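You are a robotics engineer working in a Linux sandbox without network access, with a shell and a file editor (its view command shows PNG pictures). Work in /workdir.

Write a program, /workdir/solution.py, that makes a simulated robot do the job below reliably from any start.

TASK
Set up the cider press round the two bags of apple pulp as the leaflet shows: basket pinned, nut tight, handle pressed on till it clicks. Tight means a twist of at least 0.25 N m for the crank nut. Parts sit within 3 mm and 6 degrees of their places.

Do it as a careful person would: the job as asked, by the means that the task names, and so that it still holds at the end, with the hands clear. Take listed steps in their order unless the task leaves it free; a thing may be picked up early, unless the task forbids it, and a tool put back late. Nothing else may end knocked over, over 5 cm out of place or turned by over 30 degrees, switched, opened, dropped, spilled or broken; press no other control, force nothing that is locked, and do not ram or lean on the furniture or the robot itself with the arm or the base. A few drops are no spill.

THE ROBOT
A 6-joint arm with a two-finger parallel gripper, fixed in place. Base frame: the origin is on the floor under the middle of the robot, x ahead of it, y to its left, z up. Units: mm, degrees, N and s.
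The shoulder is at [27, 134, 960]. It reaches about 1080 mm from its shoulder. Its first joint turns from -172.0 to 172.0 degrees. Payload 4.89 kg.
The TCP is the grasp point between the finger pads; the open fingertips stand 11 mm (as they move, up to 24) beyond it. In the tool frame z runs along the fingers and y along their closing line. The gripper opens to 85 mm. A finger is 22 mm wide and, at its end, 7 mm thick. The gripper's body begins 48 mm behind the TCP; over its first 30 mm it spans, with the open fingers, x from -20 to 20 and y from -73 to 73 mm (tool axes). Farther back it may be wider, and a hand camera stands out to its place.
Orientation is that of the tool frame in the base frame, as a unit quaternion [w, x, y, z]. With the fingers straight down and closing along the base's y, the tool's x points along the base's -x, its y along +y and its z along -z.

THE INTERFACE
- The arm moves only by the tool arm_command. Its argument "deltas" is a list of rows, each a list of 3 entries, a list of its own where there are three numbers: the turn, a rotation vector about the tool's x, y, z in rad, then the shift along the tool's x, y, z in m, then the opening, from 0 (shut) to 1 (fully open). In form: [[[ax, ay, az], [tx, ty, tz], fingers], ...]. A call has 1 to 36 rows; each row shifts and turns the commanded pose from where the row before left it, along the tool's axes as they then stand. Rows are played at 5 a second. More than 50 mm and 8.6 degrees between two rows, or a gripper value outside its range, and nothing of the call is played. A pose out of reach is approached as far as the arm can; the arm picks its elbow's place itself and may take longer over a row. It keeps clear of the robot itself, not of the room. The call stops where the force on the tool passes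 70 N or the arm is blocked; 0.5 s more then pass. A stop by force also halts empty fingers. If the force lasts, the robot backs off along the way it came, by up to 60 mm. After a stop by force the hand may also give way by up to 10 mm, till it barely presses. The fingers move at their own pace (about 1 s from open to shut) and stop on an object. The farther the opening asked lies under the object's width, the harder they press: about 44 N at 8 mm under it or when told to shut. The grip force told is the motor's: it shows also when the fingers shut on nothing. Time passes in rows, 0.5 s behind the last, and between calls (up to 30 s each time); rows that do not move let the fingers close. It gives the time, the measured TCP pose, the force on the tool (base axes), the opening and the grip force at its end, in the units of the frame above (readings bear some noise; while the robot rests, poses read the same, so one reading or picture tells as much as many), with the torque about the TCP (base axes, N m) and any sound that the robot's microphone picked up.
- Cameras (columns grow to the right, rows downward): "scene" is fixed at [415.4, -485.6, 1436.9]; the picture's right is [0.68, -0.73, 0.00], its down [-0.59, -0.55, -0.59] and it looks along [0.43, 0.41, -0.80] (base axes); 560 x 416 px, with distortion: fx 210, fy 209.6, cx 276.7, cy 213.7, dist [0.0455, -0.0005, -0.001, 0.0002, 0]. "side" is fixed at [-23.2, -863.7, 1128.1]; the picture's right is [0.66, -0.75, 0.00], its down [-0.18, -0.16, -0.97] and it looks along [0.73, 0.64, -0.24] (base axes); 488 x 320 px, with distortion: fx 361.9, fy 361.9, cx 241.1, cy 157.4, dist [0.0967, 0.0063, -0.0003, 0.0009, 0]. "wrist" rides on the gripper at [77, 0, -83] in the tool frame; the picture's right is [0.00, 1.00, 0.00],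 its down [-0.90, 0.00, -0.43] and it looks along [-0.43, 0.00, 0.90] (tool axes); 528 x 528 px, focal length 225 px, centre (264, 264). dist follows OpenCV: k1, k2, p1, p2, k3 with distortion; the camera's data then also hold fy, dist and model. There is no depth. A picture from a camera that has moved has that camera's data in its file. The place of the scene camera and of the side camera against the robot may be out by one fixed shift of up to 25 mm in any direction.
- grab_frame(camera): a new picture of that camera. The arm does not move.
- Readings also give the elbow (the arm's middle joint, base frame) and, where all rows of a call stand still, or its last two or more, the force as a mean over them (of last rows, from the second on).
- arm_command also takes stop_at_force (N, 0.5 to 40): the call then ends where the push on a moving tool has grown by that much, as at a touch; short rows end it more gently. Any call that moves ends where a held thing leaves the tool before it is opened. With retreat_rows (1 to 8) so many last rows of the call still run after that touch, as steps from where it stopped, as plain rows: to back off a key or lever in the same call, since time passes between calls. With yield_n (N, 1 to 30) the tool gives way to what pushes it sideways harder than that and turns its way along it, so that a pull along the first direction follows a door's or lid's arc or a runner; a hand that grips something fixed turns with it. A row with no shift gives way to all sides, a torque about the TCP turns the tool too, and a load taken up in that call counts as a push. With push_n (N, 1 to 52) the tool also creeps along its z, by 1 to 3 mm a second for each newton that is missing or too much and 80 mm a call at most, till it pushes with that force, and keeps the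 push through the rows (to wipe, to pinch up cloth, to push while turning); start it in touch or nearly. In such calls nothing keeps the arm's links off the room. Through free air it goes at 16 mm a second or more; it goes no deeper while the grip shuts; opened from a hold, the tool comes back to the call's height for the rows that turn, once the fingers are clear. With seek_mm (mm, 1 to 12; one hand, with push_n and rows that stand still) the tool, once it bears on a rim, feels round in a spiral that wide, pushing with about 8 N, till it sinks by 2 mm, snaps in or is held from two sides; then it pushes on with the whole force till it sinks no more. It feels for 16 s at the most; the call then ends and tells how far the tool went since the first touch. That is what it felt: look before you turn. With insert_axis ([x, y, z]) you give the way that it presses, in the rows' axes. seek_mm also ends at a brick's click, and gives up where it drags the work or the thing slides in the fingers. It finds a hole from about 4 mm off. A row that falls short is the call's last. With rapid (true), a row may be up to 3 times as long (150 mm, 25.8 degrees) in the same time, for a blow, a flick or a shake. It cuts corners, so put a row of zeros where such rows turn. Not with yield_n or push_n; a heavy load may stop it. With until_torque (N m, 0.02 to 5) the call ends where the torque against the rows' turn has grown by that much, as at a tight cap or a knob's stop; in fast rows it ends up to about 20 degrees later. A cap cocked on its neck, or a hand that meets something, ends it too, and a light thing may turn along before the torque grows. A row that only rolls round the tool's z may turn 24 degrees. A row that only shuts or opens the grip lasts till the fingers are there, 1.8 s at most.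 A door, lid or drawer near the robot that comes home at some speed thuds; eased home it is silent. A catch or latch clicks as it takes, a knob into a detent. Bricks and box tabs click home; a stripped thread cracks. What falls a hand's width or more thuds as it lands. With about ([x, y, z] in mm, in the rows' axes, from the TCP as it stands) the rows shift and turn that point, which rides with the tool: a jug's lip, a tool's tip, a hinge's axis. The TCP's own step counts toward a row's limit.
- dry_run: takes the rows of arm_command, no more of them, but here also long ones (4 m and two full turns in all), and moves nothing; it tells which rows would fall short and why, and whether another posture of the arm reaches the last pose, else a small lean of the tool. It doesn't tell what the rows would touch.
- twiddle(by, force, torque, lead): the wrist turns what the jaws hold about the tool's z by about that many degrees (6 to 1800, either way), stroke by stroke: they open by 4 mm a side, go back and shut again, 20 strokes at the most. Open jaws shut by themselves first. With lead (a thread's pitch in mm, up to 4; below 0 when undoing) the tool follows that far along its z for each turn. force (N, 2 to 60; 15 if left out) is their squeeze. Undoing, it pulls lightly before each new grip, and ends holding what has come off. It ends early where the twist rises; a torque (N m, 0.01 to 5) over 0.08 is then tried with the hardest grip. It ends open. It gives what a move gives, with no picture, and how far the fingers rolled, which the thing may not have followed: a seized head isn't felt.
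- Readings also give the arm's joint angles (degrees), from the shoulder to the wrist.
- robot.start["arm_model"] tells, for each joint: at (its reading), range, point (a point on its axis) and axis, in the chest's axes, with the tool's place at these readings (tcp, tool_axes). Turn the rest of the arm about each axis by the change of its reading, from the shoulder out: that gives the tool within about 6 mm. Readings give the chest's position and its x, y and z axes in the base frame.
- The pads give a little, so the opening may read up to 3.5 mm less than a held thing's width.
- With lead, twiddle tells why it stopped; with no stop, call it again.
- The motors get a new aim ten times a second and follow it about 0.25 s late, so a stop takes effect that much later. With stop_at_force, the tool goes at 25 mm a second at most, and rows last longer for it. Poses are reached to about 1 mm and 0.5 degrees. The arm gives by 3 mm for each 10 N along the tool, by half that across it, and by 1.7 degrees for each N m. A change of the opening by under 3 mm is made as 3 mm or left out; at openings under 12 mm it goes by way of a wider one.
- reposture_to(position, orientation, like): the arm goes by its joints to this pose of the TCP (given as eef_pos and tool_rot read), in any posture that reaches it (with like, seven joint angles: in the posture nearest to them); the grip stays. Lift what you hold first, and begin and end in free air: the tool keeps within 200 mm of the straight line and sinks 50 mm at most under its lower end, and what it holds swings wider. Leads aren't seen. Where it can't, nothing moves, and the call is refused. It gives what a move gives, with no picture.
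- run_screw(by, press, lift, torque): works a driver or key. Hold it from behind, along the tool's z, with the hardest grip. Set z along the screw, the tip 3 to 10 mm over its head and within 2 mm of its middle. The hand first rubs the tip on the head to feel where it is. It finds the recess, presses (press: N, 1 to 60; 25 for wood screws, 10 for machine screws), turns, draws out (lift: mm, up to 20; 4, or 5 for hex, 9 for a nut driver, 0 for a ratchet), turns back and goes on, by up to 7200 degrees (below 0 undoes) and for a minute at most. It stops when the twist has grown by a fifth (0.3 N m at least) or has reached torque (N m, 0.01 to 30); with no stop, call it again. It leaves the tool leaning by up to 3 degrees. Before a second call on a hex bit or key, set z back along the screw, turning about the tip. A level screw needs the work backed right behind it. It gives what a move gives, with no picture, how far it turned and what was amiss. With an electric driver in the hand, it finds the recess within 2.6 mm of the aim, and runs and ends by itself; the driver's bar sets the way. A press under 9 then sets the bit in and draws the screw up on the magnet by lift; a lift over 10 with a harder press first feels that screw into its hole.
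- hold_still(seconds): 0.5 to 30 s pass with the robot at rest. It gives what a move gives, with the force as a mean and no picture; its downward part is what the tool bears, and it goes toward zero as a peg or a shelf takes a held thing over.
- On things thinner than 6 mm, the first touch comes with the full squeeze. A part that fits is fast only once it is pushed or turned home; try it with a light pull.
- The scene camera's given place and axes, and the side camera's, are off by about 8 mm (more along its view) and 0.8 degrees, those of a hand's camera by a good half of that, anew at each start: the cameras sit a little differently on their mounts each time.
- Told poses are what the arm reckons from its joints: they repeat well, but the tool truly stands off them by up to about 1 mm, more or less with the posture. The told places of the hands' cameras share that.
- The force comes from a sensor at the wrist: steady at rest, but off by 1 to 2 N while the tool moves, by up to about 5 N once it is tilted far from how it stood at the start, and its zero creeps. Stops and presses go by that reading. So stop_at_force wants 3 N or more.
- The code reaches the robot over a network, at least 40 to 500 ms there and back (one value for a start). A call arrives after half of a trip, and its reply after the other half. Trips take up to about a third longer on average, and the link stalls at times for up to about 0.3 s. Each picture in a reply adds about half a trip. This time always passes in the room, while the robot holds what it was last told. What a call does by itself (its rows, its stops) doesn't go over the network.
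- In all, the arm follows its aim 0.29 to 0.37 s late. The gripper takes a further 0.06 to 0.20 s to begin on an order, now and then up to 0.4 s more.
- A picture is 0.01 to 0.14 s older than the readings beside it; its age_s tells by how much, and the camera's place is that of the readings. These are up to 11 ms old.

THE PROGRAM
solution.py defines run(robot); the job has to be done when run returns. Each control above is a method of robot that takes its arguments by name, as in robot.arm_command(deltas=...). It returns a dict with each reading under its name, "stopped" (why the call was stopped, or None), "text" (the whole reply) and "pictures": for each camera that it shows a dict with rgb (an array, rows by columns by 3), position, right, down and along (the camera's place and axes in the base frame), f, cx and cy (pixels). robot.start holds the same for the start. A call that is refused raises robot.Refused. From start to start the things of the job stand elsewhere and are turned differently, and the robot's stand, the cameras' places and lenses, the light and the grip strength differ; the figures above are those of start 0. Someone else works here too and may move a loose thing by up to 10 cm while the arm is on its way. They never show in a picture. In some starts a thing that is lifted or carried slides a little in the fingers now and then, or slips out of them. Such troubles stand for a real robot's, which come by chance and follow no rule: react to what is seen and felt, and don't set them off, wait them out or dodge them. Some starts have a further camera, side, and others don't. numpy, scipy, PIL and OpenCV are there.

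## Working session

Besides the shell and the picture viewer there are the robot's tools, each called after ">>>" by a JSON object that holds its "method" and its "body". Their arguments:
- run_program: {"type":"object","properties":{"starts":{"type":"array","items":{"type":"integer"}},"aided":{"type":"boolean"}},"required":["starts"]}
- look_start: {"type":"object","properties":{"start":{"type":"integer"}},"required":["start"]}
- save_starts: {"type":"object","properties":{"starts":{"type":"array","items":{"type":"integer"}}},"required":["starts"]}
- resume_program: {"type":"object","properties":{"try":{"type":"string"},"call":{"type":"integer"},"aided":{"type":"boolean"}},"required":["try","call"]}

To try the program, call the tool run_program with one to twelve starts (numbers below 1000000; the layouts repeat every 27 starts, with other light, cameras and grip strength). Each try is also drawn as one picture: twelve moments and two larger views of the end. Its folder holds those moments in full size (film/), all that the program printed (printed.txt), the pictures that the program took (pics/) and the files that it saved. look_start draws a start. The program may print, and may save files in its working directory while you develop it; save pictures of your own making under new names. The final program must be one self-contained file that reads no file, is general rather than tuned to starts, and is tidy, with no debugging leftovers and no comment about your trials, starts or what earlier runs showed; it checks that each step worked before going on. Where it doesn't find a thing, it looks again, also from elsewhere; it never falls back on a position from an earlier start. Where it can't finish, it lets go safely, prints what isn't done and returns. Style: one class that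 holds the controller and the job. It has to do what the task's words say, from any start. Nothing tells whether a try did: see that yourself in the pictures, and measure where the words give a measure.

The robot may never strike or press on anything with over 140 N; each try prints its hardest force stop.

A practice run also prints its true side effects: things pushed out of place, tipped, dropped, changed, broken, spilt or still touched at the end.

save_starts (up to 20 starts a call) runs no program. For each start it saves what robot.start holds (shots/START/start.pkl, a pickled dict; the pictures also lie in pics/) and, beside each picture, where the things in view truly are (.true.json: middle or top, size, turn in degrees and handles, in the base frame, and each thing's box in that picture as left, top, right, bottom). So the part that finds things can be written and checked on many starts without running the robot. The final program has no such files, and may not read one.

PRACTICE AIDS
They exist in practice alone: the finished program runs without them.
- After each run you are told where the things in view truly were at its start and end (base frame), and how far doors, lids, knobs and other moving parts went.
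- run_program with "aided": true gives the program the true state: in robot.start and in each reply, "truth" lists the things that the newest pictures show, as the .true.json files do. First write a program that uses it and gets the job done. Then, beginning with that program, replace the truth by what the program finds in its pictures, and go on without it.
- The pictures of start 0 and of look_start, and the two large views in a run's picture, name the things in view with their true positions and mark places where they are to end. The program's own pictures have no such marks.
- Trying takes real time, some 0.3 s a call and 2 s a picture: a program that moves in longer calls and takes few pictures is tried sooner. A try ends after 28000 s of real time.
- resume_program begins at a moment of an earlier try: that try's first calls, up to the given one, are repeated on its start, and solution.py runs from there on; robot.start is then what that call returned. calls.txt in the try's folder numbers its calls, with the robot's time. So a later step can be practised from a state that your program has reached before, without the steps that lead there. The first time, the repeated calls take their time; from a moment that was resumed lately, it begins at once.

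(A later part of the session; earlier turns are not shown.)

```bash
cd /workdir; ls runs | tail -40
```

```text
020_start94
021_start68
021_start76
021_start81
021_start82
021_start83
021_start84
021_start85
022_start82
023_start100
023_start101
023_start102
023_start103
023_start104
023_start105
023_start106
024_start107
024_start108
024_start109
024_start110
024_start111
024_start112
024_start113
025_start114
025_start115
025_start116
025_start117
025_start118
025_start119
025_start120
026_start121
026_start122
026_start123
026_start124
026_start125
026_start126
026_start127
027_start122
028_start122
029_start122
```

```bash
cd /workdir && cat src/g_handle.py
```

```text
    # ------------------------------------------------------------ keeping track

    def unseat(self, thing):
        if thing.step is not None:
            thing.step.thing = thing.step = None

    def relocate(self, lost):
        """Looks for things that aren't where they were: first round their last place, then all over."""
        print(f"Looking again for: {', '.join(thing.kind.name for thing in lost)}.")
        NOTE("relocate", [t.kind.name for t in lost])
        point = np.r_[(self.middle if lost[0].pose is None else lost[0].pose[:3, 3])[:2], self.table + 60]
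        for thing in lost:
            self.unseat(thing)
            thing.pose = None
        self.jaws = 85.0
        for tries, pics in enumerate(self.search_views(point)):
            self.search(pics, self.kit)
            for thing in lost:
                if thing.pose is None and thing.kind.shape.palette is not None and tries and len(pics) > 1:
                    self.search_anyhow(pics, thing.kind)
            if not any(self.lost(thing.kind.name) for thing in lost):
                NOTE("found", [(tries, apply(inv(self.pan.pose) @ t.pose, t.kind.shape.middle), t.pose[2, :3].round(2)) for t in lost])
                return
        NOTE("not found")

    def search_views(self, point):
        """Sets of pictures, each taken when the one before hasn't helped."""
        bearing, radius = stance(frame(pointing(0)[:3, :3], point))[:2]
        yield [self.view(bearing + swing, max(380, radius - back), self.table + 290)
               for swing, back in ((-7, 90), (7, 20))]
        yield self.circle(point, 360)
        yield self.circle(apply(self.pan.pose, (0, 0, 100)), 300)
        bearing = heading(self.middle - SHOULDER)
        sweep = ((0, 520, 0), (20, 520, 0), (42, 520, 0), (42, 760, 0), (24, 760, 10), (6, 760, 10))
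        for side in (1, -1):
            yield [self.view(bearing + side * swing, reach, self.table + 340, 0, lean) for swing, reach, lean in sweep]

    def confirm(self, thing, pic):
        """Checks in a picture that the thing and its loose neighbours lie where they were; finds them again if not."""
        paint(pic, self.table, self.middle)
        lost = []
        for other in [thing] + [t for t in self.things[1:] if t is not thing and t.pose is not None and t.step is None]:
            if other.kind.name != "leaflet" and distance(other.pose, thing.pose) < 250:
                shape, scene = other.kind.shape, self.scene(other)
                pose, quality, count = fit([pic], shape, other.pose, ON_TABLE, scene, (5, 4, 3, 3))
                merit = quality * paint_match([pic], shape, pose, scene)
                NOTE("confirm", other.kind.name, "%.2f %.2f" % (quality, merit), count, "%.1f" % gap(shape, pose, other.pose))
                if other is thing and merit > 0.2 and quality > 0.33 and gap(shape, pose, thing.pose) < 5:
                    thing.pose = pose
                elif other is thing or (count > 0.15 * len(shape.points) and merit < 0.12):
                    lost.append(other)
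        if lost:
            self.relocate(lost)
        return not lost

    def regard(self, pic):
        """Finds how the held thing sits in the fingers; tells whether it has slid."""
        thing, axes = self.held, self.tool[:3, :3]
        shape, scene, before = thing.kind.shape, self.scene(thing), self.tool @ thing.gripped
        sight = np.r_[unit(apply(before, shape.middle) - pic.pose[:3, 3]), 0, 0, 0]
        depth, pads = 180 * np.outer(sight, sight), self.tool @ shift(0, 0, fingertip(thing.width) - 6)
        firm, loose = freedom((1, 0.4, 1), (0.7, 1, 0.7), axes) + depth, freedom((2, 0.5, 2), (1.5, 4, 1.5), axes)
        slim = thing.kind.name in ("pin", "handle", "block")
        if slim:  # one picture tells little of a slim thing's distance and swing
            firm = loose = freedom((1.5, 0.4, 1.5), (0.3, 0.3, 0.3), axes) + depth
        pose, quality, _ = refit([pic], shape, before, firm, loose, scene)
        if quality < 0.75 * thing.quality and not slim:
            ways = product((0, 4, 9), (0, -8, 8, -18, 18), (0, -4, 4) if shape.radius > 55 else (0,))
            guesses = [raised(pads @ turn("y", swing) @ turn("z", spin) @ inv(pads) @ before, -sink)
                       for sink, swing, spin in ways]
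            pose, quality, _ = refit([pic], shape, before, firm, loose, scene, guesses)
        change = inv(pads) @ pose @ inv(before) @ pads
        NOTE("in hand %.2f (%.2f; %d)" % (quality, thing.quality, 0), _, change[:3, 3], np.degrees(Rotation.from_matrix(change[:3, :3]).as_rotvec()))
        if quality < 0.3:
            return False
        thing.pose, thing.in_hand, thing.quality = pose, inv(self.tool) @ pose, quality
        slid = distance(change, np.eye(4)) > 2.2 or angle_between(change, np.eye(4)) > 4
        if slid:
            thing.gripped = thing.in_hand
        return slid

    def follow(self, base, pics):
        """Refits the pan or a stand; tells whether it may still be there."""
        shape, stiffness = base.kind.shape, freedom((1, 1, 0.1), (0.05, 0.05, 1))
        pose, quality, count = fit(pics, shape, base.pose, stiffness, self.scene(base), (4, 3, 2, 2))
        NOTE(base.kind.name, "%.2f" % quality, count, (inv(base.pose) @ pose)[:3, 3], "%.2f" % heading((inv(base.pose) @ pose)[:, 0]))
        if quality > 0.3 and count > 0.1 * len(shape.points):
            self.carry_along(base, pose)
        return quality > 0.2 or count < 40

    def follow_mates(self, goal, pic):
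        """Refits the parts that the held one has to fit into."""
        for mate in self.mates(goal):
            stiffness = freedom((0.7, 0.7, 0.1), (0.05, 0.05, 1))
            pose, quality, count = fit([pic], mate.kind.shape, mate.pose, stiffness, self.scene(mate), (4, 3, 2, 2))
            NOTE("mate %.2f" % quality, count, pose[:2, 3] - mate.pose[:2, 3], "%.1f" % angle_between(pose, mate.pose))
            if quality > 0.28 and count > 80:
                mate.pose = levelled(pose, mate.pose[2, 3])

    def refit_pan(self, pics, guesses):
        """Fits the pan from each of the guesses and keeps the best."""
        shape = self.pan.kind.shape
        for pic in pics:
            paint(pic, self.table, self.middle)
        fits = [fit(pics, shape, guess, ON_TABLE, (), (10, 7, 5, 3)) for guess in guesses]
        NOTE("turned", np.array([100 * t[1] * (1 + paint_match(pics, shape, t[0], ())) for t in fits[:24]]).round())
        self.carry_along(self.pan, max(fits, key=lambda f: f[1] * (1 + paint_match(pics, shape, f[0], ())))[0])

    def carry_along(self, base, pose):
        """Notes a new pose of the pan or a stand; the parts on the pan go with it."""
        before, base.pose = base.pose, levelled(pose, self.table)
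        for thing in self.things:
            if base is self.pan and thing.step is not None and thing is not self.held:
                thing.pose = base.pose @ inv(before) @ thing.pose

    def misfit(self, step):
        """A step's part's offset from its place, and the angle by which it is turned or tilted."""
        off, shape = inv(self.place_of(step)) @ step.thing.pose, step.thing.kind.shape
        period = 180 if step.kind == "block" else 360
        spin = 0 if shape.round or step.kind == "nut" else wrapped(heading(off[:, 0]), period)
        return apply(off, shape.middle) - shape.middle, max(abs(spin), np.degrees(np.arccos(min(1, off[2, 2]))))

    def inspect(self, step):
        """Refits a part that has been let go at its place; gives the fit's merit."""
        thing, pic = step.thing, self.look()
        self.follow(self.pan, [pic])
        paint(pic, self.table, self.middle)
        shape, scene = thing.kind.shape, self.scene(thing)
        guess = levelled(thing.pose, self.place_of(step)[2, 3])
        stiffness = freedom((0.7, 0.7, 4) if step.kind in ("pin", "handle") else (2, 2, 0.5), (1, 1, 3))
        thing.pose, quality, count = refit([pic], shape, guess, stiffness, stiffness, scene)
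        merit = quality * paint_match([pic], shape, thing.pose, scene)
        NOTE("misfit", step.label, "%.2f %.2f" % (quality, merit), count, *self.misfit(step))
        return merit if count > 20 else 0.2

    def audit(self):
        """Looks at the press from several sides. A part that has left its place is loose again."""
        NOTE("audit")
        self.jaws = 85.0
        pics = self.circle(apply(self.pan.pose, (0, 0, 90)), 280)
        if not self.follow(self.pan, pics):
            self.refit_pan(pics[:2], [shift(x, y, 0) @ self.pan.pose
                                      for x, y in product(range(-108, 109, 18), repeat=2)])
            self.refit_pan(pics, [self.pan.pose @ spin for spin in SPINS[:3] + SPINS[-2:]])
        firm, loose, lost = freedom((1, 1, 0.3), (0.3, 0.3, 1)), freedom((4, 4, 2), (3, 3, 8)), []
        for step in [s for s in self.steps[:-2] if s.thing is not None]:
            thing = step.thing
            pose, quality, count = refit(pics, thing.kind.shape, thing.pose, firm, loose, self.scene(thing))
            if count > 0.3 * len(thing.kind.shape.points):
                thing.pose = pose if quality > 0.35 else thing.pose
                offset, angle = self.misfit(step)
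                NOTE("audited", step.label, "%.2f %.2f" % (quality, count / len(thing.kind.shape.points)), offset, "%.1f" % angle)
                if quality < 0.22:
                    lost.append(thing)
                elif np.linalg.norm(offset) > 2.8 or angle > 5.5:
                    NOTE("AMISS", step.label)
                    self.unseat(thing)
        if lost:
            self.relocate(lost)

    # ------------------------------------------------------------ handling

    def take(self, thing, grasp):
        """Shuts the fingers on a thing; tells whether they hold it."""
        self.jaws = 85.0
        self.travel(self.above(thing.pose @ grasp.tool, 55))
        if not self.confirm(thing, self.look()):
            return False
        tool, shape = thing.pose @ grasp.tool, thing.kind.shape
        self.set_jaws(grasp.opening)
        self.glide(raised(tool, min(30, self.aim[2, 3] - tool[2, 3])))
        if self.feel(tool, 6, 2.4) or self.tool[2, 3] < tool[2, 3] + 2:
            stiffness = freedom((1, 1, 0.1), (0.05, 0.05, 2))
            pose, quality, _ = fit([self.look()], shape, thing.pose, stiffness, self.scene(thing), (5, 4, 3, 3))
            NOTE("at grasp %.2f" % quality, _, pose[:3, 3] - thing.pose[:3, 3], "%.1f" % angle_between(pose, thing.pose), "tool off", (inv(tool) @ self.tool)[:3, 3])
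            if quality > 0.2 and gap(shape, pose, thing.pose) < 4:
                self.set_jaws(grasp.width - (4 if thing.kind.name == "bag" else 9))
                NOTE("width", grasp.width, self.reply["opening"])
                if abs(self.reply["opening"] - grasp.width) < 3:
                    self.unseat(thing)
                    thing.in_hand = thing.gripped = squared(inv(self.tool) @ pose @ grasp.tool) @ grasp.in_hand
                    thing.pose, thing.planned = self.tool @ thing.in_hand, grasp.in_hand
                    self.held, thing.width, thing.quality = thing, grasp.width, quality
                    return True
                self.set_jaws(grasp.opening)
        NOTE("MISSED")
        thing.misses.append(grasp.tool)
        self.glide(self.above(tool, 55))
        return False

    def lift(self):
        """Lifts the held thing clear; tells whether it is still held well enough to be carried."""
        thing = self.held
        pads, before = shift(0, 0, fingertip(thing.width) - 6), thing.in_hand
        self.glide(self.above(self.aim, 15), 8)
        self.regard(self.look())
        slid = inv(pads) @ thing.in_hand @ inv(before) @ pads
        most = 2.2 if thing.kind.name == "pin" else 3.5
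        return distance(slid, np.eye(4)) < most and angle_between(slid, np.eye(4)) < 9

    def approach(self, goal):
        """Carries the held thing over its goal; gives the landing chosen, or None if there is none."""
        thing = self.held
        landing = self.best_landing(thing, thing.in_hand, thing.width, goal)[1]
        if landing is None and gap(thing.kind.shape, thing.in_hand, thing.planned) < 3:
            landing = self.best_landing(thing, thing.planned, thing.width, goal)[1]
        NOTE("no landing") if landing is None else NOTE("landing", landing[:3, 3], "%.0f" % np.degrees(np.arccos(min(1, landing[2, 2]))))
        if landing is not None:
            tool = self.place_of(goal) @ landing @ inv(thing.in_hand)
            self.travel(self.above(tool, max(3, goal.mouth + 5 - landing[2, 3])))
        return landing

    def bring(self, goal):
        """Carries the held thing to its goal and lowers it in; tells whether it got down."""
        thing, base, landing = self.held, self.pan if goal.kind else goal.base, self.approach(goal)
        offsets = [(0, 0)] * 2 + [r * towards(a + 45 * k)[:2]
                                  for k, r in enumerate((1.3, 2.4)) for a in (0, 180, 90, 270)]
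        for _ in range(16):
            if landing is None or not offsets:
                break
            pic = self.look()
            slid = self.regard(pic)
            if base is not None and not self.follow(base, [pic]):
                NOTE("BASE GONE")
                base.pose = base.pose if base is self.pan else None
                break
            if slid and goal.mouth == PIN_SHAFT:
                break
            if slid:
                landing = self.approach(goal)
                continue
            self.follow_mates(goal, pic)
            tool = shift(*offsets[0], 0) @ self.place_of(goal) @ landing @ inv(thing.in_hand)
            height, low = self.aim[2, 3] - tool[2, 3], max(3, goal.mouth + 5 - landing[2, 3])
            self.glide(raised(tool, height))
            if height > low + 12 and self.feel(raised(tool, low), 6, 0):
                continue
            if height <= low + 12:
                self.feel(raised(tool, -0.7), 5, 4)
            NOTE("lowered", np.array(offsets[0]), self.tool[:3, 3] - tool[:3, 3])
            early = max(goal.early, 11 - landing[2, 3]) if goal.mouth == PIN_SHAFT else goal.early
            if self.tool[2, 3] < tool[2, 3] + early:
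                if goal.kind in ("bag", "black half", "red half", "board", "block") and landing[2, 2] > 0.999:
                    self.centre(goal, landing)
                return True
            self.play(between(self.aim, raised(self.aim, 4), 2))
            offsets.pop(0)
        self.glide(self.above(self.aim, 5), 8)
        return False

    def centre(self, step, landing):
        """Looks at the held thing where it has come down, and slides it onto its landing."""
        thing, pic = self.held, self.look()
        self.follow(self.pan, [pic])
        target, stiffness = self.place_of(step) @ landing, freedom((1.5, 1.5, 0.3), (0.5, 0.5, 2))
        guess = levelled(thing.pose, target[2, 3])
        pose, quality, count = fit([pic], thing.kind.shape, guess, stiffness, self.scene(thing), (5, 3, 3, 2, 2))
< truncated lines 259-300 >
...f"there is no place to put the {thing.kind.name} down")

    def draw_in(self, thing):
        """Draws a thing that can't be taken nearer or into the open; tells whether there is a way to."""
        tool, pull = self.plan_draw(thing)
        NOTE("draw in", thing.kind.name, pull)
        if tool is None:
            return False
        self.jaws = 85.0
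        self.travel(self.above(tool, 55))
        if self.confirm(thing, self.look()):
            self.set_jaws(SPREAD)
            if self.feel(tool, 6, 2.4):
                self.feel(shift(*pull) @ tool, 15, 0)
                thing.pose = shift(*self.tool[:2, 3] - tool[:2, 3], 0) @ thing.pose
                self.glide(shift(*-3 * unit(pull)) @ self.aim)
            self.glide(self.above(self.aim, 55))
            self.relocate([thing])
        return True

    def push_bag(self, step):
        """Slides a bag home with both fingertips against its round side."""
        heights, place = self.heights(step.thing), self.place_of(step)
        back, options = shift(*place[:3, 1] * (self.misfit(step)[0][1] + 4)), []
        for side, lean in product((1, -1), (0, 10, 20, -10, -20)):
            tool = place @ pointing(-90 * side, lean * side)
            edge = (-11 * side, 0, fingertip(SPREAD) - (20 if lean < 0 else 0))
            tool[:3, 3] = apply(place, (0, 54.7, 22 if lean >= 0 else 48)) - tool[:3, :3] @ edge
            options.append((effort(tool, SPREAD, heights) + effort(back @ tool, SPREAD, heights) + (lean < 0), tool))
        cost, tool = min(options, key=lambda o: o[0])
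        NOTE("push bag", cost)
        if np.isfinite(cost):
            self.jaws = SPREAD
            self.travel(self.above(back @ tool, 35))
            if self.feel(back @ tool, 5, 0):
                self.feel(tool, 8, 20)
                self.glide(back @ tool, 4)
                step.thing.pose = place
            self.glide(self.above(back @ tool, 45))
            self.set_jaws(85)

    def press_down(self, step, forces):
        """Presses on a part's top with the shut fingertips, harder each time, till it is down or has clicked.
        Tells how far its top then stands over where it should."""
        thing, place = step.thing, self.place_of(step)
        top, heights = shift(*place[:2, 3], place[2, 3] + thing.kind.shape.vertices[:, 2].max()), self.heights(thing)
        tools = [top @ pointing(yaw, lean) @ shift(11 * np.sign(lean), 0, -fingertip(0))
                 for yaw in range(0, 360, 15) for lean in (0, 10, -10, 20, -20)]
        tool = min(tools, key=lambda t: effort(raised(t, 1.5), 0, heights) + 60 * (1 + t[2, 2])
                   + abs(roll_of(t) - roll_of(self.aim)) / 400)
        self.jaws = 0.0
        self.travel(self.above(tool, 25))
        self.feel(raised(tool, -5), 4, 9)
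        for force in forces:
            if self.clicks if step.kind == "handle" else self.tool[2, 3] < tool[2, 3] + 1.5:
                break
            if self.tool[2, 3] < tool[2, 3] - 3.5:
                break
            if force > 40:
                self.play([self.aim] * 10, push_n=force)
            else:
                self.feel(raised(tool, -0.7 * force), force, 40)
        proud = self.tool[2, 3] - tool[2, 3]
        NOTE("pressed", self.tool[:3, 3] - tool[:3, 3])
        self.aim = self.tool
        self.glide(self.above(tool, 45))
        self.set_jaws(85)
        thing.pose = shift(*place[:3, 3]) @ turn("z", heading(thing.pose[:, 0]))
        return proud

    def regrip_nut(self, nut):
        """Opens, lifts the hand over the crank, turns back by half turns and takes the hub again."""
        back = 180 * int((roll_of(self.aim) + ROLL) / 180)
        nut.in_hand = turn("z", back) @ nut.in_hand
        low, self.held = nut.pose @ inv(nut.in_hand), None
        self.set_jaws(nut.width + 12)
        high = raised(low, 33)
        self.play(between(self.aim, high @ turn("z", back), 17)
                  + [high @ turn("z", a) for a in range(back - 20, -1, -20)] + [high])
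        self.settle()
        down = self.feel(low, 8, 0)
        if down:
            self.set_jaws(nut.width - 12)
        self.held = nut
        if not down or abs(self.reply["opening"] - nut.width) > 3:
            raise self.Slipped

    def screw(self, nut):
        """Runs the held nut down the spindle by half turns till it is tight."""
        zero, height = self.reply["wrist_torque"][2], None
        for _ in range(24):
            start, span = self.aim, max(5, ROLL - 25 - roll_of(self.aim))
            free = self.play([start @ turn("z", a) for a in np.linspace(0, span, math.ceil(span / 8.2) + 1)[1:]],
                             push_n=5, until_torque=0.15)
            self.aim, now = self.tool, self.tool @ nut.in_hand
            height = now[2, 3] - self.table if height is None else max(PLATE_TOP, height - PITCH * span / 360)
            NOTE("stroke", "%.0f" % span, "z %.1f %.1f" % (height, now[2, 3] - self.table))
            nut.pose = shift(*self.pan.pose[:2, 3], self.table + height) @ turn("z", heading(now[:, 0]))
            nut.in_hand = turn("z", heading(nut.in_hand[:, 0])) @ turn("x", 180) @ shift(0, 0, -fingertip(NUT_HUB) - 2)
            while not free and roll_of(self.aim) < ROLL:
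                self.play([self.aim @ turn("z", 3)])
                torque = self.reply["wrist_torque"][2] - zero
                if torque > TIGHT_TORQUE:
                    print(f"The crank nut is tightened to {torque:.2f} N m.")
                    return
            self.regrip_nut(nut)
        raise self.Unfinished("the crank nut doesn't get tight")

    def find_crank(self, nut):
        """Finds which way the crank points; tells whether the nut is down on the thrust plate."""
        pic = self.look()
        self.follow(self.pan, [pic])
        seat, stiffness = shift(*self.pan.pose[:2, 3], self.table + PLATE_TOP), freedom((0.5, 0.5, 1), (0.05, 0.05, 10))
        fits = [fit([pic], nut.kind.shape, seat @ turn("z", heading(nut.pose[:, 0]) + a), stiffness, self.scene(nut),
                    (8, 5, 4, 3, 2, 2))
                for a in range(-32, 33, 8)]
        pose, quality, _ = max(fits, key=lambda f: f[1])
        NOTE("crank %.2f" % quality, _, (inv(self.pan.pose) @ pose)[:3, 3], heading(pose[:, 0]), heading(nut.pose[:, 0]))
        nut.pose = pose
        return quality > 0.35 and abs(pose[2, 3] - seat[2, 3]) < 2.5

    # ------------------------------------------------------------ the job

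    def finish(self, step, merit):
        """Nudges or presses home a part that lies at its place and was seen there with this merit.
        If it then isn't home, the step is open again."""
        thing = step.thing
        for _ in range(3):
            offset, angle = self.misfit(step)
            if step.kind == "bag" and merit > 0.1 and 1.5 < offset[1] < 17 and abs(offset[2]) < 3:
                self.push_bag(step)
                merit = self.inspect(step)
        offset, angle = self.misfit(step)
        if step.kind == "pin":
            there = home = merit > 0.4 and offset[2] < 1.5 or -2.5 < self.press_down(step, (5, 15, 30)) < 2
        elif step.kind == "handle":
            self.press_down(step, (20, 40, 52))
            there = home = self.clicks > 0
        else:
            there, home = merit > 0.1, np.linalg.norm(offset) < 2.1 and angle < 4.5
        if not there:
            self.relocate([thing])
        elif not home:
            NOTE("NOT HOME")
            self.unseat(thing)

    def on_axis(self, thing, step, play):
        """Whether a thing stands upright within so many mm of the vertical through a step's place."""
        off = inv(self.place_of(step)) @ thing.pose
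        return off[2, 2] > 0.98 and np.linalg.norm(off[:2, 3]) < play and -20 < off[2, 3] < 14

    def move(self, thing, grasp, goal):
        """Takes a thing and puts it at the goal, or else down on the table."""
        if not self.take(thing, grasp):
            return
        origin = [make_goal(resting(thing.kind, thing.pose, self.table), landings())] if self.lies_flat(thing) else []
        if not (goal.kind == "nut" and self.on_axis(thing, goal, 2.5)):
            if not self.lift() and origin:
                print(f"The {thing.kind.name} has slid in the fingers and is put back.")
                NOTE("put back")
                self.set_aside(*origin)
                return
            self.clicks = 0
            if not self.bring(goal):
                thing.misses.append(grasp.tool)
                at_press = self.from_spindle(thing) < 120
                self.set_aside(*origin)
                if at_press:
                    self.audit()
                return
        if goal.kind is None:
            self.leave_at(goal)
            return
        if goal.kind == "nut":
            self.screw(thing)
        goal.thing, thing.step = thing, goal
        self.let_go()
        if goal.kind != "nut":
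            self.finish(goal, self.inspect(goal))
        elif not self.find_crank(thing):
            self.relocate([thing])

    def recover(self, thing, step):
        """Finds a thing that has left the fingers, and sees what it did to the press."""
        print(f"The {thing.kind.name} has slipped out of the fingers.")
        self.held, thing.pose = None, self.tool @ thing.in_hand
        NOTE("SLIPPED", thing.kind.name, (inv(self.pan.pose) @ thing.pose)[:3, 3])
        near = self.from_spindle(thing) < 120 + thing.kind.shape.radius
        self.set_jaws(min(85, thing.width + 10))
        self.glide(self.above(self.aim, 40))
        self.relocate([thing])
        if thing.pose is not None and step is not None and step.kind != "nut":
            if self.on_axis(thing, step, 17 if step.kind == "bag" else 3):
                step.thing, thing.step = thing, step
                self.finish(step, 1)
        if near:
            self.audit()

    def shift_one(self, things, step):
        """Moves the handiest of the things toward the step's place, or with no step to the table.
        Tells whether there is a way to."""
        plans = [(*self.plan(thing, step), thing) for thing in things]
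        _, grasp, goal, thing = min(plans, key=lambda plan: plan[0])
        if grasp is not None:
            NOTE("=====", step and step.label, "cost %.1f" % _, "lean %.0f" % np.degrees(np.arccos(min(1, -(thing.pose @ grasp.tool)[2, 2]))), "w", grasp.width, grasp.tool[:3, 3], goal is not step and (goal.label, self.place_of(goal)[:3, 3]))
            try:
                self.move(thing, grasp, goal)
            except self.Slipped:
                self.recover(thing, step)
            return True
        if thing.step is not None:
            return False
        seated = [s.thing for s in self.steps if s.thing is not None]
        hemmed_in = self.from_spindle(thing) < 95 and 1 < len(seated) < len(self.steps) - 1
        NOTE("STUCK", thing.kind.name, hemmed_in)
        return hemmed_in and self.shift_one(seated[-1:], None) or self.draw_in(thing)

    def fetch_early(self):
        """Brings forward the parts from which the press, once built, would bar the hand."""
        press = [(self.kit[step.kind].shape, self.pan.pose @ step.place @ spin)
                 for step in self.steps[:-1] for spin in (SPINS[::6] if step.kind == "nut" else SPINS[:1])]
        built = height_map(press + [(t.kind.shape, t.pose) for t in self.things if t.kind.name in ("pan", "leaflet")],
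                           self.table)
        late = [t for t in self.things if t.kind.name in [step.kind for step in self.steps[5:]]]
        for thing, _ in product(late, range(3)):
            if thing.pose is not None and self.from_spindle(thing) < 260:
                if not any(np.isfinite(effort(thing.pose @ g.tool, g.opening, built))
                           for g in grasps(thing.kind, thing.pose, self.table)):
                    NOTE("EARLY", thing.kind.name)
                    self.shift_one([thing], None)

    def advance(self, step):
        """One move toward a step: takes off what covers its place, clears what has strayed onto the press,
        or brings its part."""
        later = self.steps[[s is step for s in self.steps].index(True):]
        covers = [s.thing for s in later if s.thing is not None and step.kind not in (s.kind, "pin")]
        if covers and covers[-1].kind.name in ("nut", "handle"):
            raise self.Unfinished(f"the {step.label} has shifted under the tight nut")
        if self.lost(step.kind):
            self.relocate(self.lost(step.kind))
        loose = [t for t in self.things if t.step is None and t.pose is not None and t.kind.grips]
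        strays = [t for t in loose if t.kind.name != step.kind and self.from_spindle(t) < 95]
        parts = [t for t in loose if t.kind.name == step.kind]
        things = covers[-1:] or strays or [t for t in parts if not self.lies_flat(t)] or parts
        if not things:
            raise self.Unfinished(f"the {step.label} isn't to be found")
        if not self.shift_one(things, None if covers or strays else step):
            raise self.Unfinished(f"the {things[0].kind.name} can't be taken where it lies")

    def assemble(self):
        """Works at the first open step till there is none left, also after a last look at the press."""
        moves = dict.fromkeys([step.label for step in self.steps], 0)
        while todo := [step for step in self.steps if step.thing is None]:
            moves[todo[0].label] += 1
            if moves[todo[0].label] > 14:
                raise self.Unfinished(f"the {todo[0].label} can't be got into place")
            self.advance(todo[0])
            if all(step.thing is not None for step in self.steps):
                self.audit()

    def withdraw(self):
        """Puts down what the hand still holds, and takes the open hand up and away from the press."""
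        with suppress(self.Unfinished, self.Slipped):
            if self.held is not None and self.from_spindle(self.held) > 15:
                self.set_aside()
        with suppress(self.Slipped):
            if self.held is not None:
                self.feel(raised(self.aim, -200), 5, 0)
                self.let_go()
        self.held, self.jaws = None, 85.0
        if self.pan is not None:
            self.glide(self.above(self.aim, 20))
            self.view(heading(self.middle - SHOULDER), 450, self.table + 350)

    def run(self):
        """Does the job, or as much of it as can be done, and says how it stands."""
        try:
            self.survey()
            self.fetch_early()
            self.assemble()
        except (self.Unfinished, self.robot.Refused) as trouble:
            print(f"Stopped: {trouble}.")
            self.aim = self.tool
        self.withdraw()
        undone = [step.label for step in self.steps if step.thing is None]
        if undone:
            print(f"Not in place: {', '.join(undone)}.")
        else:
            print("The press is set up: basket pinned, nut tight, handle clicked on.")
```

```bash
cd /workdir && cat src/f_press.py
```

```text
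# ---------------------------------------------------------------- the controller and the job

SPINS = [turn("z", a) for a in range(0, 360, 15)]
FRONT = turn("z", 180)
SKEWS = (-40, -28, -14, 14, 28, 40)
SPREAD = 30  # the opening for pushing or drawing a thing with both fingertips
STOPOVER = 2.5  # what it costs to put a part down on the way and take it anew


def make_goal(place, landings, mouth=0, early=8, base=None, kind=None, label=None):
    """Where to put a thing: a place (in its base's frame, if it has one), the poses about it in which the
    thing may be let go, with their costs, the height at which it begins to fit closely, and how early it
    may come to rest. The leaflet's steps also name a kind of part, and hold the thing once it is there."""
    return SimpleNamespace(place=place, landings=landings, mouth=mouth, early=early,
                           base=base, kind=kind, label=label, thing=None)


def landings(offsets=((0, 0, 0),), spins=SPINS[:1], tilts=(0,)):
    ways = [(np.linalg.norm(offset) / 8 + tilt / 5, shift(*offset) @ turn("x", tilt) @ spin)
            for offset, tilt, spin in product(offsets, tilts, spins)]
    return sorted(ways, key=lambda way: way[0])


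DROPPED_IN = landings([(0, 0, z) for z in (3, 6, 9, 12)], SPINS)


def leaflet_steps():
    """The leaflet's steps in their order, with places in the pan's frame (the handle's in the nut's)."""
    def step(kind, label, x, z, spin, ways, mouth, early=2.5):
        return make_goal(shift(x, 0, z) @ spin, ways, mouth, early, None, kind, label)

    back, exact, any_turn = np.eye(4), landings(), landings(spins=SPINS)
    bag = landings([(0, y, 0) for y in (0, 3, 6, 12, 14)], tilts=(0, 5, 10))
    pin_height = PAN_FLOOR + EYE_TOP - PIN_SHAFT
    return [
        step("grid", "drain grid", 0, PAN_FLOOR, back, any_turn + DROPPED_IN, SPINDLE_TOP - PAN_FLOOR),
        step("bag", "back bag", 0, GRID_TOP, back, bag, 14),
        step("bag", "front bag", 0, GRID_TOP, FRONT, bag, 14),
        step("black half", "black basket half", 0, PAN_FLOOR, back, exact, 10),
        step("red half", "red basket half", 0, PAN_FLOOR, FRONT, exact, 10),
        step("pin", "left pin", -EYE_X, pin_height, back, DROPPED_IN, PIN_SHAFT),
        step("pin", "right pin", EYE_X, pin_height, back, DROPPED_IN, PIN_SHAFT),
        step("board", "back board", 0, BAG_TOP, back, exact, 10),
        step("board", "front board", 0, BAG_TOP, FRONT, exact, 10),
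        step("block", "left block", -BLOCK_X, BOARD_TOP, back, landings(spins=SPINS[::12]), 3, 4),
        step("block", "right block", BLOCK_X, BOARD_TOP, back, landings(spins=SPINS[::12]), 3, 4),
        step("plate", "thrust plate", 0, BLOCK_TOP, back, any_turn, SPINDLE_TOP - BLOCK_TOP),
        step("nut", "crank nut", 0, SPINDLE_TOP - 3, back, any_turn, 3, 4),
        step("handle", "crank handle", PEG_X, ARM_TOP, back, any_turn, PEG_TOP - ARM_TOP, 6)]


class CiderPress:
    """Drives the arm, keeps track of the things on the table, and works through the leaflet."""

    class Unfinished(Exception):
        """A step can't be done."""

    class Slipped(Exception):
        """The held thing has left the fingers."""

    def __init__(self, robot):
        self.robot, self.kit, self.steps = robot, make_kit(), leaflet_steps()
        self.read(robot.start)
        self.aim, self.jaws, self.clicks = self.tool, 85.0, 0
        self.mount, self.table, self.middle = np.eye(4), None, None
        self.area, self.background = np.zeros((0, 1, 2)), None
        self.things, self.pan, self.held, self.maps = [], None, None, {}

    # ------------------------------------------------------------ moving

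    def read(self, reply):
        w, x, y, z = reply["tool_rot"]
        self.reply, self.tool = reply, frame(Rotation.from_quat([x, y, z, w]).as_matrix(), reply["eef_pos"])

    def play(self, poses, **options):
        """Runs through the poses; tells whether the arm got to the last without a stop."""
        for first in range(0, len(poses), 36):
            rows = []
            for pose in poses[first:first + 36]:
                step, self.aim = inv(self.aim) @ pose, pose
                rows.append([Rotation.from_matrix(step[:3, :3]).as_rotvec().tolist(), (step[:3, 3] / 1000).tolist(),
                             self.jaws / 85])
            self.read(self.robot.arm_command(deltas=rows, **options))
            self.clicks += any(sound in str(self.reply.get("heard")) for sound in ("snap", "click"))
            if self.reply["stopped"]:
                self.aim = self.tool
            if self.held is not None and self.reply["opening"] < self.held.width - 3.5:
                raise self.Slipped
            if self.reply["stopped"]:
                return False
        return True

    def set_jaws(self, opening):
        self.jaws = float(np.clip(opening, 0, 85))
        self.play([self.aim])

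    def glide(self, goal, step=20):
        """A straight move through free air, corrected once if it ends off its goal."""
        return self.play(between(self.aim, goal, step) + [goal]) and self.settle()

    def settle(self):
        goal = self.aim
        if distance(self.tool, goal) < 1.6 and angle_between(self.tool, goal) < 1:
            return True
        self.aim = self.tool
        return self.play(between(self.aim, goal, 10) + [goal])

    def feel(self, goal, force, slow=6):
        """A straight move that ends at a touch and creeps over its last mm; tells whether nothing was touched."""
        poses = between(self.aim, goal, 1.2, 1)
        fast = max(0, len(poses) - round(slow / 1.2))
        return self.play(poses[:fast][::-4][::-1] + poses[fast:], stop_at_force=force)

    def travel(self, goal):
        """Goes to the goal over whatever stands between; after a stop, once more from higher up."""
        for _ in range(2):
            way = route(self.aim, goal, self.jaws, self.heights(self.held), self.load())
            if self.play(way + [goal]) and self.settle():
                return
            NOTE("TRAVEL STOPPED")
            self.glide(self.above(self.aim, 80))
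        raise self.Unfinished("the arm's way is blocked")

    def above(self, tool, least):
        """The pose over the tool's from which it can travel."""
        rise = max(least, headroom(tool, self.jaws, self.heights(self.held), self.load()))
        return posture(*within_reach(stance(raised(tool, rise))))

    # ------------------------------------------------------------ what is where

    def scene(self, *without):
        return [(t.kind.shape, t.pose) for t in self.things if t.pose is not None and all(t is not w for w in without)]

    def heights(self, without=None):
        """The height map of all that is known, but for one thing."""
        scene = self.scene(without)
        key = b"".join(pose.tobytes() for _, pose in scene)
        if key not in self.maps:
            self.maps = dict(list(self.maps.items())[-1:])
            ground = np.vstack([apply(pose, shape.vertices)[:, :2] for shape, pose in scene]
                               + [self.area[:, 0], [(0, 400), (0, -400)]])
            self.maps[key] = height_map(scene, self.table, ConvexHull(ground).equations)
        return self.maps[key]

    def load(self):
        return None if self.held is None else apply(self.held.in_hand, self.held.kind.shape.coarse)

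    def add(self, name, pose=None):
        self.things.append(SimpleNamespace(kind=self.kit[name], pose=pose, step=None, misses=[]))
        return self.things[-1]

    def lies_flat(self, thing):
        return gap(thing.kind.shape, thing.pose, resting(thing.kind, thing.pose, self.table)) < 3

    def from_spindle(self, thing):
        return np.linalg.norm(apply(thing.pose, thing.kind.shape.middle)[:2] - self.pan.pose[:2, 3])

    # ------------------------------------------------------------ looking

    def look(self):
        """Takes a wrist picture."""
        data = self.robot.grab_frame(camera="wrist")["pictures"]["wrist"]
        pic = make_picture(data, self.reply["opening"], self.mount)
        self.tool = pic.told @ inv(CAMERA)
        if self.held is not None:
            self.held.pose = self.tool @ self.held.in_hand
        return pic

    def view(self, bearing, radius, height, yaw=0, lean=0):
        """Takes a picture from high over the table."""
        tool = shift(*SHOULDER[:2], height) @ turn("z", bearing) @ shift(radius, 0, 0) @ pointing(yaw, lean)
        goal = posture(*within_reach(stance(tool)))
        heights = self.heights(self.held) if self.things else height_map([(self.kit["pin"].shape, np.eye(4))], 0)
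        self.play(route(self.aim, goal, self.jaws, heights, self.load()) + [goal])
        return self.look()

    def circle(self, point, away):
        """Takes pictures of a point from several sides."""
        pics, side = [], 1 if roll_of(self.aim) > 0 else -1
        for yaw, lean in ((-110, -5), (-55, 20), (0, -15), (55, 20), (110, -5)):
            tool = pointing(heading(point - SHOULDER) + side * yaw, lean)
            tool[:3, 3] = point - apply(tool @ CAMERA, (0, away / 12, away))
            goal = self.above(tool, 0)
            if distance(goal, tool) < away / 2 and np.isfinite(strain(goal)):
                self.travel(goal)
                pics.append(self.look())
        return pics

    def find_pan(self):
        """Looks round for the pan; its size in the picture tells the table's height."""
        kind, best = self.kit["pan"], (0, None)
        bearing, _, height = stance(self.tool)[:3]
        side = 1 if bearing > 0 else -1
        for bearing in side * np.array([40, 0, -40, -80, 80, 20, -20]):
            pic = self.view(bearing, 600, max(height, 1130))
            paint(pic, 0, on_plane(pic, pic.centre, 0))
            for level in range(560, 940, 25):
                best = max([best] + suspects(pic, kind.shape, kind.rests, level, [], 2), key=lambda guess: guess[0])
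            if best[0] > 1.2:
                break
        if best[0] < 0.9:
            raise self.Unfinished("the press pan isn't to be seen")
        self.pan, self.table, self.middle = self.add("pan", best[1]), best[1][2, 3], best[1][:3, 3]

    def recalibrate(self, pics, reaches):
        parts = [t for t in self.things if t.pose is not None and t.kind.name != "leaflet"]
        self.mount, rise = calibrate(pics, parts, self.mount, reaches)
        self.table += rise

    def survey(self):
        """Finds the pan, the leaflet and every part, and calibrates the camera on them."""
        self.find_pan()
        bearing, radius = stance(frame(pointing(0)[:3, :3], self.pan.pose[:3, 3]))[:2]
        side = 1 if stance(self.tool)[0] > bearing else -1
        near, far, height = max(420, radius - 230), radius + 20, self.table + 340
        ring = [(40, near, 0, 0), (14, near, 0, 0), (-14, near, 0, 0), (-40, near, 0, 0),
                (-42, far, 0, 0), (-21, far, 40, 0), (-8, radius - 110, 10, 28),
                (8, radius - 110, -10, 28), (21, far, -40, 0), (42, far, 0, 0)]
        pics = [self.view(bearing + side * swing, reach, height, side * yaw, lean) for swing, reach, yaw, lean in ring]
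        self.recalibrate(pics, (16, 16, 16, 12, 12, 12, 8, 8, 8, 6, 6, 6, 4, 4, 3))
        self.refit_pan(pics, [self.pan.pose @ spin for spin in SPINS])
        self.recalibrate(pics, (6, 4, 4, 3))
        points = landmarks(pics[3:])
        count, pose = leaflet_pose(points[np.linalg.norm(points - self.pan.pose[:3, 3], axis=1) < 600], self.table)
        if count > 30:
            self.add("leaflet", pose)
        for name, kind in list(self.kit.items())[2:]:
            for _ in range(kind.count):
                self.add(name)
        self.search(pics, ("red half", "black half", "grid", "bag", "board", "plate", "nut"))
        self.recalibrate(pics, (6, 6, 4, 4, 3, 3))
        self.search(pics, self.kit)
        pics += self.circle(apply(self.pan.pose, (0, 0, 50)), 240)
        self.search(pics, self.kit)
        self.recalibrate(pics, (4, 4, 3, 3, 2, 2))
        self.background = learn_palettes(pics, self.scene())
        outline = np.vstack([apply(pose, shape.vertices)[:, :2] for shape, pose in self.scene()])
        self.area = cv2.convexHull(outline.astype(np.float32))
        missing = [t for t in self.things if t.pose is None and t.kind.name != "stand"]
        if missing:
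            self.relocate(missing)

    def lost(self, name):
        return [t for t in self.things if t.kind.name == name and t.pose is None]

    def search(self, pics, names):
        """Looks in the pictures for lost things of these kinds that lie flat on the table."""
        for pic in pics:
            paint(pic, self.table, self.middle)
        for name in filter(self.lost, names):
            kind, scene, count = self.kit[name], self.scene(), len(self.lost(name))
            guesses = [g for pic in pics for g in suspects(pic, kind.shape, kind.rests, self.table, scene, count + 3)]
            self.identify(pics, kind, guesses, 4 * count + 5, ON_TABLE)

    def search_anyhow(self, pics, kind):
        """Looks in the pictures for a lost thing that may lie any way up, also on the press."""
        low, high = self.area.min((0, 1)) - 80, self.area.max((0, 1)) + 80
        cell = np.clip(kind.shape.radius / 4, 6, 10)
        region = np.mgrid[low[0]:high[0]:cell, low[1]:high[1]:cell,
                          self.table + 5:self.table + 210:cell].reshape(3, -1).T
        region = region[(region[:, 2] < self.table + 90)
                        | (np.linalg.norm(region[:, :2] - self.pan.pose[:2, 3], axis=1) < 150)]
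        support = colour_support(pics, kind.shape, self.scene(), self.background, self.table)
        self.identify(pics, kind, hunt(support, kind.shape, region), 16, ANYHOW)

    def identify(self, pics, kind, guesses, most, stiffness):
        """Fits the best of the guesses, and gives the poses that hold up to the lost things of their kind."""
        tried, found, scene, shape = [], [], self.scene(), kind.shape
        for _, guess in sorted(guesses, key=lambda g: -g[0]):
            guess = guess if shape.round else righted(kind, guess)
            within = np.linalg.norm(guess[:2, 3] - SHOULDER[:2]) < 1150
            if within and len(tried) < most and all(gap(shape, guess, other) > 5 for other in tried):
                tried.append(guess)
                pose, quality, count = fit(pics, shape, guess, stiffness, scene, (8, 6, 6, 4, 3, 3))
                quality *= min(1, count / (0.2 * len(shape.points)))
                painted = paint_match(pics, shape, pose, scene)
                NOTE("cand", kind.name, "%.2f" % _, apply(pose, shape.middle).round(), pose[2, :3].round(2), "q %.2f p %.2f" % (quality, painted)) if quality > 0.36 and stiffness is ANYHOW else 0
                x, y, z = apply(inv(self.pan.pose) @ pose, shape.vertices).T
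                if quality > 0.42 and painted > 0.35 and np.all(z > np.where(np.hypot(x, y) < 60, PAN_FLOOR, 0) - 4):
                    found.append((quality * (1 + painted), pose))
        for _, pose in sorted(found, key=lambda f: -f[0]):
            if self.lost(kind.name) and not overlaps(shape, pose, self.scene()):
                self.lost(kind.name)[0].merit = _
                if stiffness is ANYHOW:
                    pose = righted(kind, fit(pics, shape, pose, ANYHOW, scene)[0])
                self.lost(kind.name)[0].pose = pose

    # ------------------------------------------------------------ planning

    def mates(self, goal):
        """The parts in place that a goal's part fits into or onto."""
        steps = {"pin": self.steps[3:5], "handle": self.steps[-2:-1]}.get(goal.kind, [])
        return [step.thing for step in steps if step.thing is not None]

    def place_of(self, goal):
        """Where a goal is now, in the base frame. A pin's is between its two eyes, nearer the upper one,
        and within their play toward where they should be."""
        if goal.kind is None:
            return goal.place if goal.base is None else goal.base.pose @ goal.place
        mates = self.mates(goal)
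        if goal.kind == "handle":
            return mates[0].pose @ goal.place
        if len(mates) == 2:
            eyes = [apply(inv(self.pan.pose) @ half.pose, [(x, 0, 0) for x in (-EYE_X, EYE_X)]) for half in mates]
            eye = np.average([pair[np.argmax(pair[:, 0] * goal.place[0, 3])] for pair in eyes], 0, (1, 2))
            eye += np.clip((goal.place[:3, 3] - eye) / 2, -0.5, 0.5)
            return self.pan.pose @ shift(*eye[:2], goal.place[2, 3])
        return self.pan.pose @ goal.place

    def best_landing(self, thing, in_hand, width, goal):
        """The cost and the landing that suit the arm best when the thing is held so."""
        heights, load, best = self.heights(thing), apply(in_hand, thing.kind.shape.coarse), (np.inf, None)
        place, back = self.place_of(goal), inv(in_hand)
        for cost, landing in goal.landings:
            if cost < best[0]:
                tool = place @ landing @ back
                if goal.kind == "nut":
                    cost += np.inf if tool[2, 2] > -0.998 or width < NUT_HUB else abs(roll_of(tool) + 140) / 200
                cost += effort(tool, max(14, width + 6), heights, load)
                if cost < best[0]:
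                    best = (cost, landing)
        return best

    def best_grasp(self, thing, options, goal, limit=np.inf):
        """The cost and the cheapest of the grasps that take the thing to the goal."""
        heights, best = self.heights(thing), (limit, None)
        for cost, grasp in sorted(((g.cost + strain(thing.pose @ g.tool), g) for g in options),
                                  key=lambda option: option[0]):
            if cost >= best[0]:
                break
            cost = grasp.cost + effort(thing.pose @ grasp.tool, grasp.opening, heights)
            if cost < best[0]:
                cost += self.best_landing(thing, grasp.in_hand, grasp.width, goal)[0]
                if cost < best[0]:
                    best = (cost, grasp)
        return best

    def free_spots(self, thing):
        """Roomy spots on the table, handy for the arm, best first."""
        heights, radius = self.heights(thing), thing.kind.shape.radius
        room = cv2.distanceTransform((heights.levels[TIGHT] < self.table + 1).astype(np.uint8), cv2.DIST_L2, 5)
        spots = []
        for i, j in product(*[range(0, n, 12) for n in room.shape]):
            spot = heights.corner + (i, j)
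            if room[i, j] > radius + 10 and cv2.pointPolygonTest(self.area, tuple(spot), True) > radius + 12:
                reach, carry = np.linalg.norm(spot - SHOULDER[:2]), np.linalg.norm(spot - thing.pose[:2, 3])
                spots.append((abs(reach - 620) / 100 + carry / 400 - min(room[i, j] - radius, 80) / 30, spot))
        chosen = []
        for _, spot in sorted(spots, key=lambda s: s[0]):
            if len(chosen) < 10 and all(np.linalg.norm(spot - other) > 60 for other in chosen):
                chosen.append(spot)
        return [shift(*spot, self.table) for spot in chosen]

    def table_stops(self, thing):
        """Goals that lay the thing flat on the table."""
        rests = thing.kind.rests[::2]
        ways = landings(spins=SPINS if len(rests) == 1 else SPINS[:1])
        return [make_goal(spot @ rest, ways) for spot in self.free_spots(thing) for rest in rests]

    def stand_stops(self, thing):
        """Goals that set a pin upright in a pin stand."""
        stands = [t for t in self.things
                  if t.kind.name == "stand" and t.pose is not None and distance(t.pose, thing.pose) > 15]
        return [make_goal(shift(0, 0, STAND_TOP - PIN_SHAFT), DROPPED_IN, PIN_SHAFT, 2.5, stand)
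                for stand in stands if thing.kind.name == "pin"]

    def tipping_stops(self, thing):
        """Goals that stand the thing on the table as nearly upright as can be, to fall flat when let go."""
        tilts = product((20, 40, 60, 90, 135, 180), (1, -1), "xy")
        ways = [(tilt / 6, spin @ lying(thing.kind.shape, turn(axis, sign * tilt)))
                for tilt, sign, axis in tilts for spin in SPINS[::2]]
        return [make_goal(spot, ways, early=12, label="tipped") for spot in self.free_spots(thing)[:3]]

    def plan(self, thing, step):
        """(cost, grasp, goal): a grasp that brings the thing to the step's place, or to a stopover from where
        another grasp can. With no step, any place on the table will do."""
        best, heights = (np.inf, None, None), self.heights(thing)
        for makeshift, skews in [(False, (0,)), (True, (0,))] + [(True, SKEWS)] * bool(self.lies_flat(thing)):
            options = [g for g in grasps(thing.kind, thing.pose, self.table, makeshift, skews)
                       if np.isfinite(effort(thing.pose @ g.tool, g.opening, heights))]
            for grasp, miss in product(options, thing.misses):
                grasp.cost += distance(grasp.tool, miss) < 8 and angle_between(grasp.tool, miss) < 18
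            if step is not None and skews is not SKEWS:
                best = (*self.best_grasp(thing, options, step), step)
            for stops_for in (self.table_stops, self.stand_stops) if step is not None else (self.table_stops,):
                if options and best[0] > STOPOVER + 1:
                    best = self.best_stopover(thing, options, stops_for(thing), step, best)
            if best[1] is not None:
                return best
        if options and not self.lies_flat(thing):
            best = self.best_stopover(thing, options, self.tipping_stops(thing), None, best)
        return best

    def best_stopover(self, thing, options, stops, step, best):
        """Improves on a plan by way of one of the stops, in all of which the thing lies alike."""
        heights, second = self.heights(thing), []
        for grasp in grasps(thing.kind, self.place_of(stops[0]), self.table) if stops and step is not None else ():
            grasp.cost += self.best_landing(thing, grasp.in_hand, grasp.width, step)[0]
            if STOPOVER + grasp.cost < best[0]:
                second.append(grasp)
        for stop in stops:
            onward = (g.cost + effort(self.place_of(stop) @ g.tool, g.opening, heights) for g in second)
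            onward = STOPOVER + min(onward, default=0 if step is None else np.inf)
            if onward < best[0]:
                cost, grasp = self.best_grasp(thing, options, stop, best[0] - onward - 0.1)
                if grasp is not None:
                    best = (cost + onward, grasp, stop)
        return best

    def draw_ways(self, thing):
        """(cost, heading, length) of the ways along which a thing can be drawn, nearer or into the open."""
        shape, others = thing.kind.shape, self.heights(thing)
        points, middle = apply(thing.pose, shape.coarse) + (0, 0, 1), apply(thing.pose, shape.middle)
        bearing, radius = heading(middle - SHOULDER), np.linalg.norm((middle - SHOULDER)[:2])
        wanted, slack = max(50, radius - 860), max(0, intrusion(others, TIGHT, points)) + 2
        for aside in range(-168, 181, 12):
            out, brushes = towards(bearing + aside), []
            for length in np.arange(10, wanted + 10, 10):
                there = (middle - length * out)[:2]
                if (intrusion(others, TIGHT, points - length * out) > slack
                        or cv2.pointPolygonTest(self.area, tuple(there), True) < 0
                        or np.linalg.norm(there - SHOULDER[:2]) > max(850, radius + 5)):
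                    break
                brushes.append(intrusion(others, CLEAR, points - length * out) > 0)
                cost = max(0, wanted - length) / 15 + 3 * np.mean(brushes) + np.ptp(points @ out) / 15
                if length >= 30:
                    yield cost + abs(aside) / (30 if radius > 850 else 150), bearing + aside, length

    def plan_draw(self, thing):
        """(tool, pull): where to set the fingertips behind a thing that can't be taken, and how to draw it."""
        shape, others, fingers = thing.kind.shape, self.heights(thing), hand_points(SPREAD)[0]
        own, best = height_map([(shape, thing.pose)], self.table), (np.inf, None, None)
        middle = apply(thing.pose, shape.middle)
        low, high = np.quantile(apply(thing.pose, shape.vertices)[:, 2], (0, 1))
        stances = list(product(np.arange(low + 4, high - 6, 12), range(-25, 56, 20), SPINS[::6]))
        for (cost, yaw, length), (level, lean, spin) in product(sorted(self.draw_ways(thing)), stances):
            out, tool = towards(yaw), shift(*middle) @ pointing(yaw, lean) @ spin
            tool = raised(tool, level - apply(tool, fingers)[:, 2].min())
            cost += (level - low) / 20 + (lean < 0) + 2 * abs(spin[0, 1])
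            if cost + strain(tool) < best[0]:
                while intrusion(own, NEAR, apply(tool, fingers)) > -0.3:
                    tool = shift(*2 * out) @ tool
                cost += effort(tool, SPREAD, self.heights())
                way = (shift(*-run * out) @ tool for run in np.arange(10, length + 1, 10))
                if cost < best[0] and all(np.isfinite(effort(pose, SPREAD, others)) for pose in way):
                    best = (cost, tool, -length * out)
        return best[1:]
```

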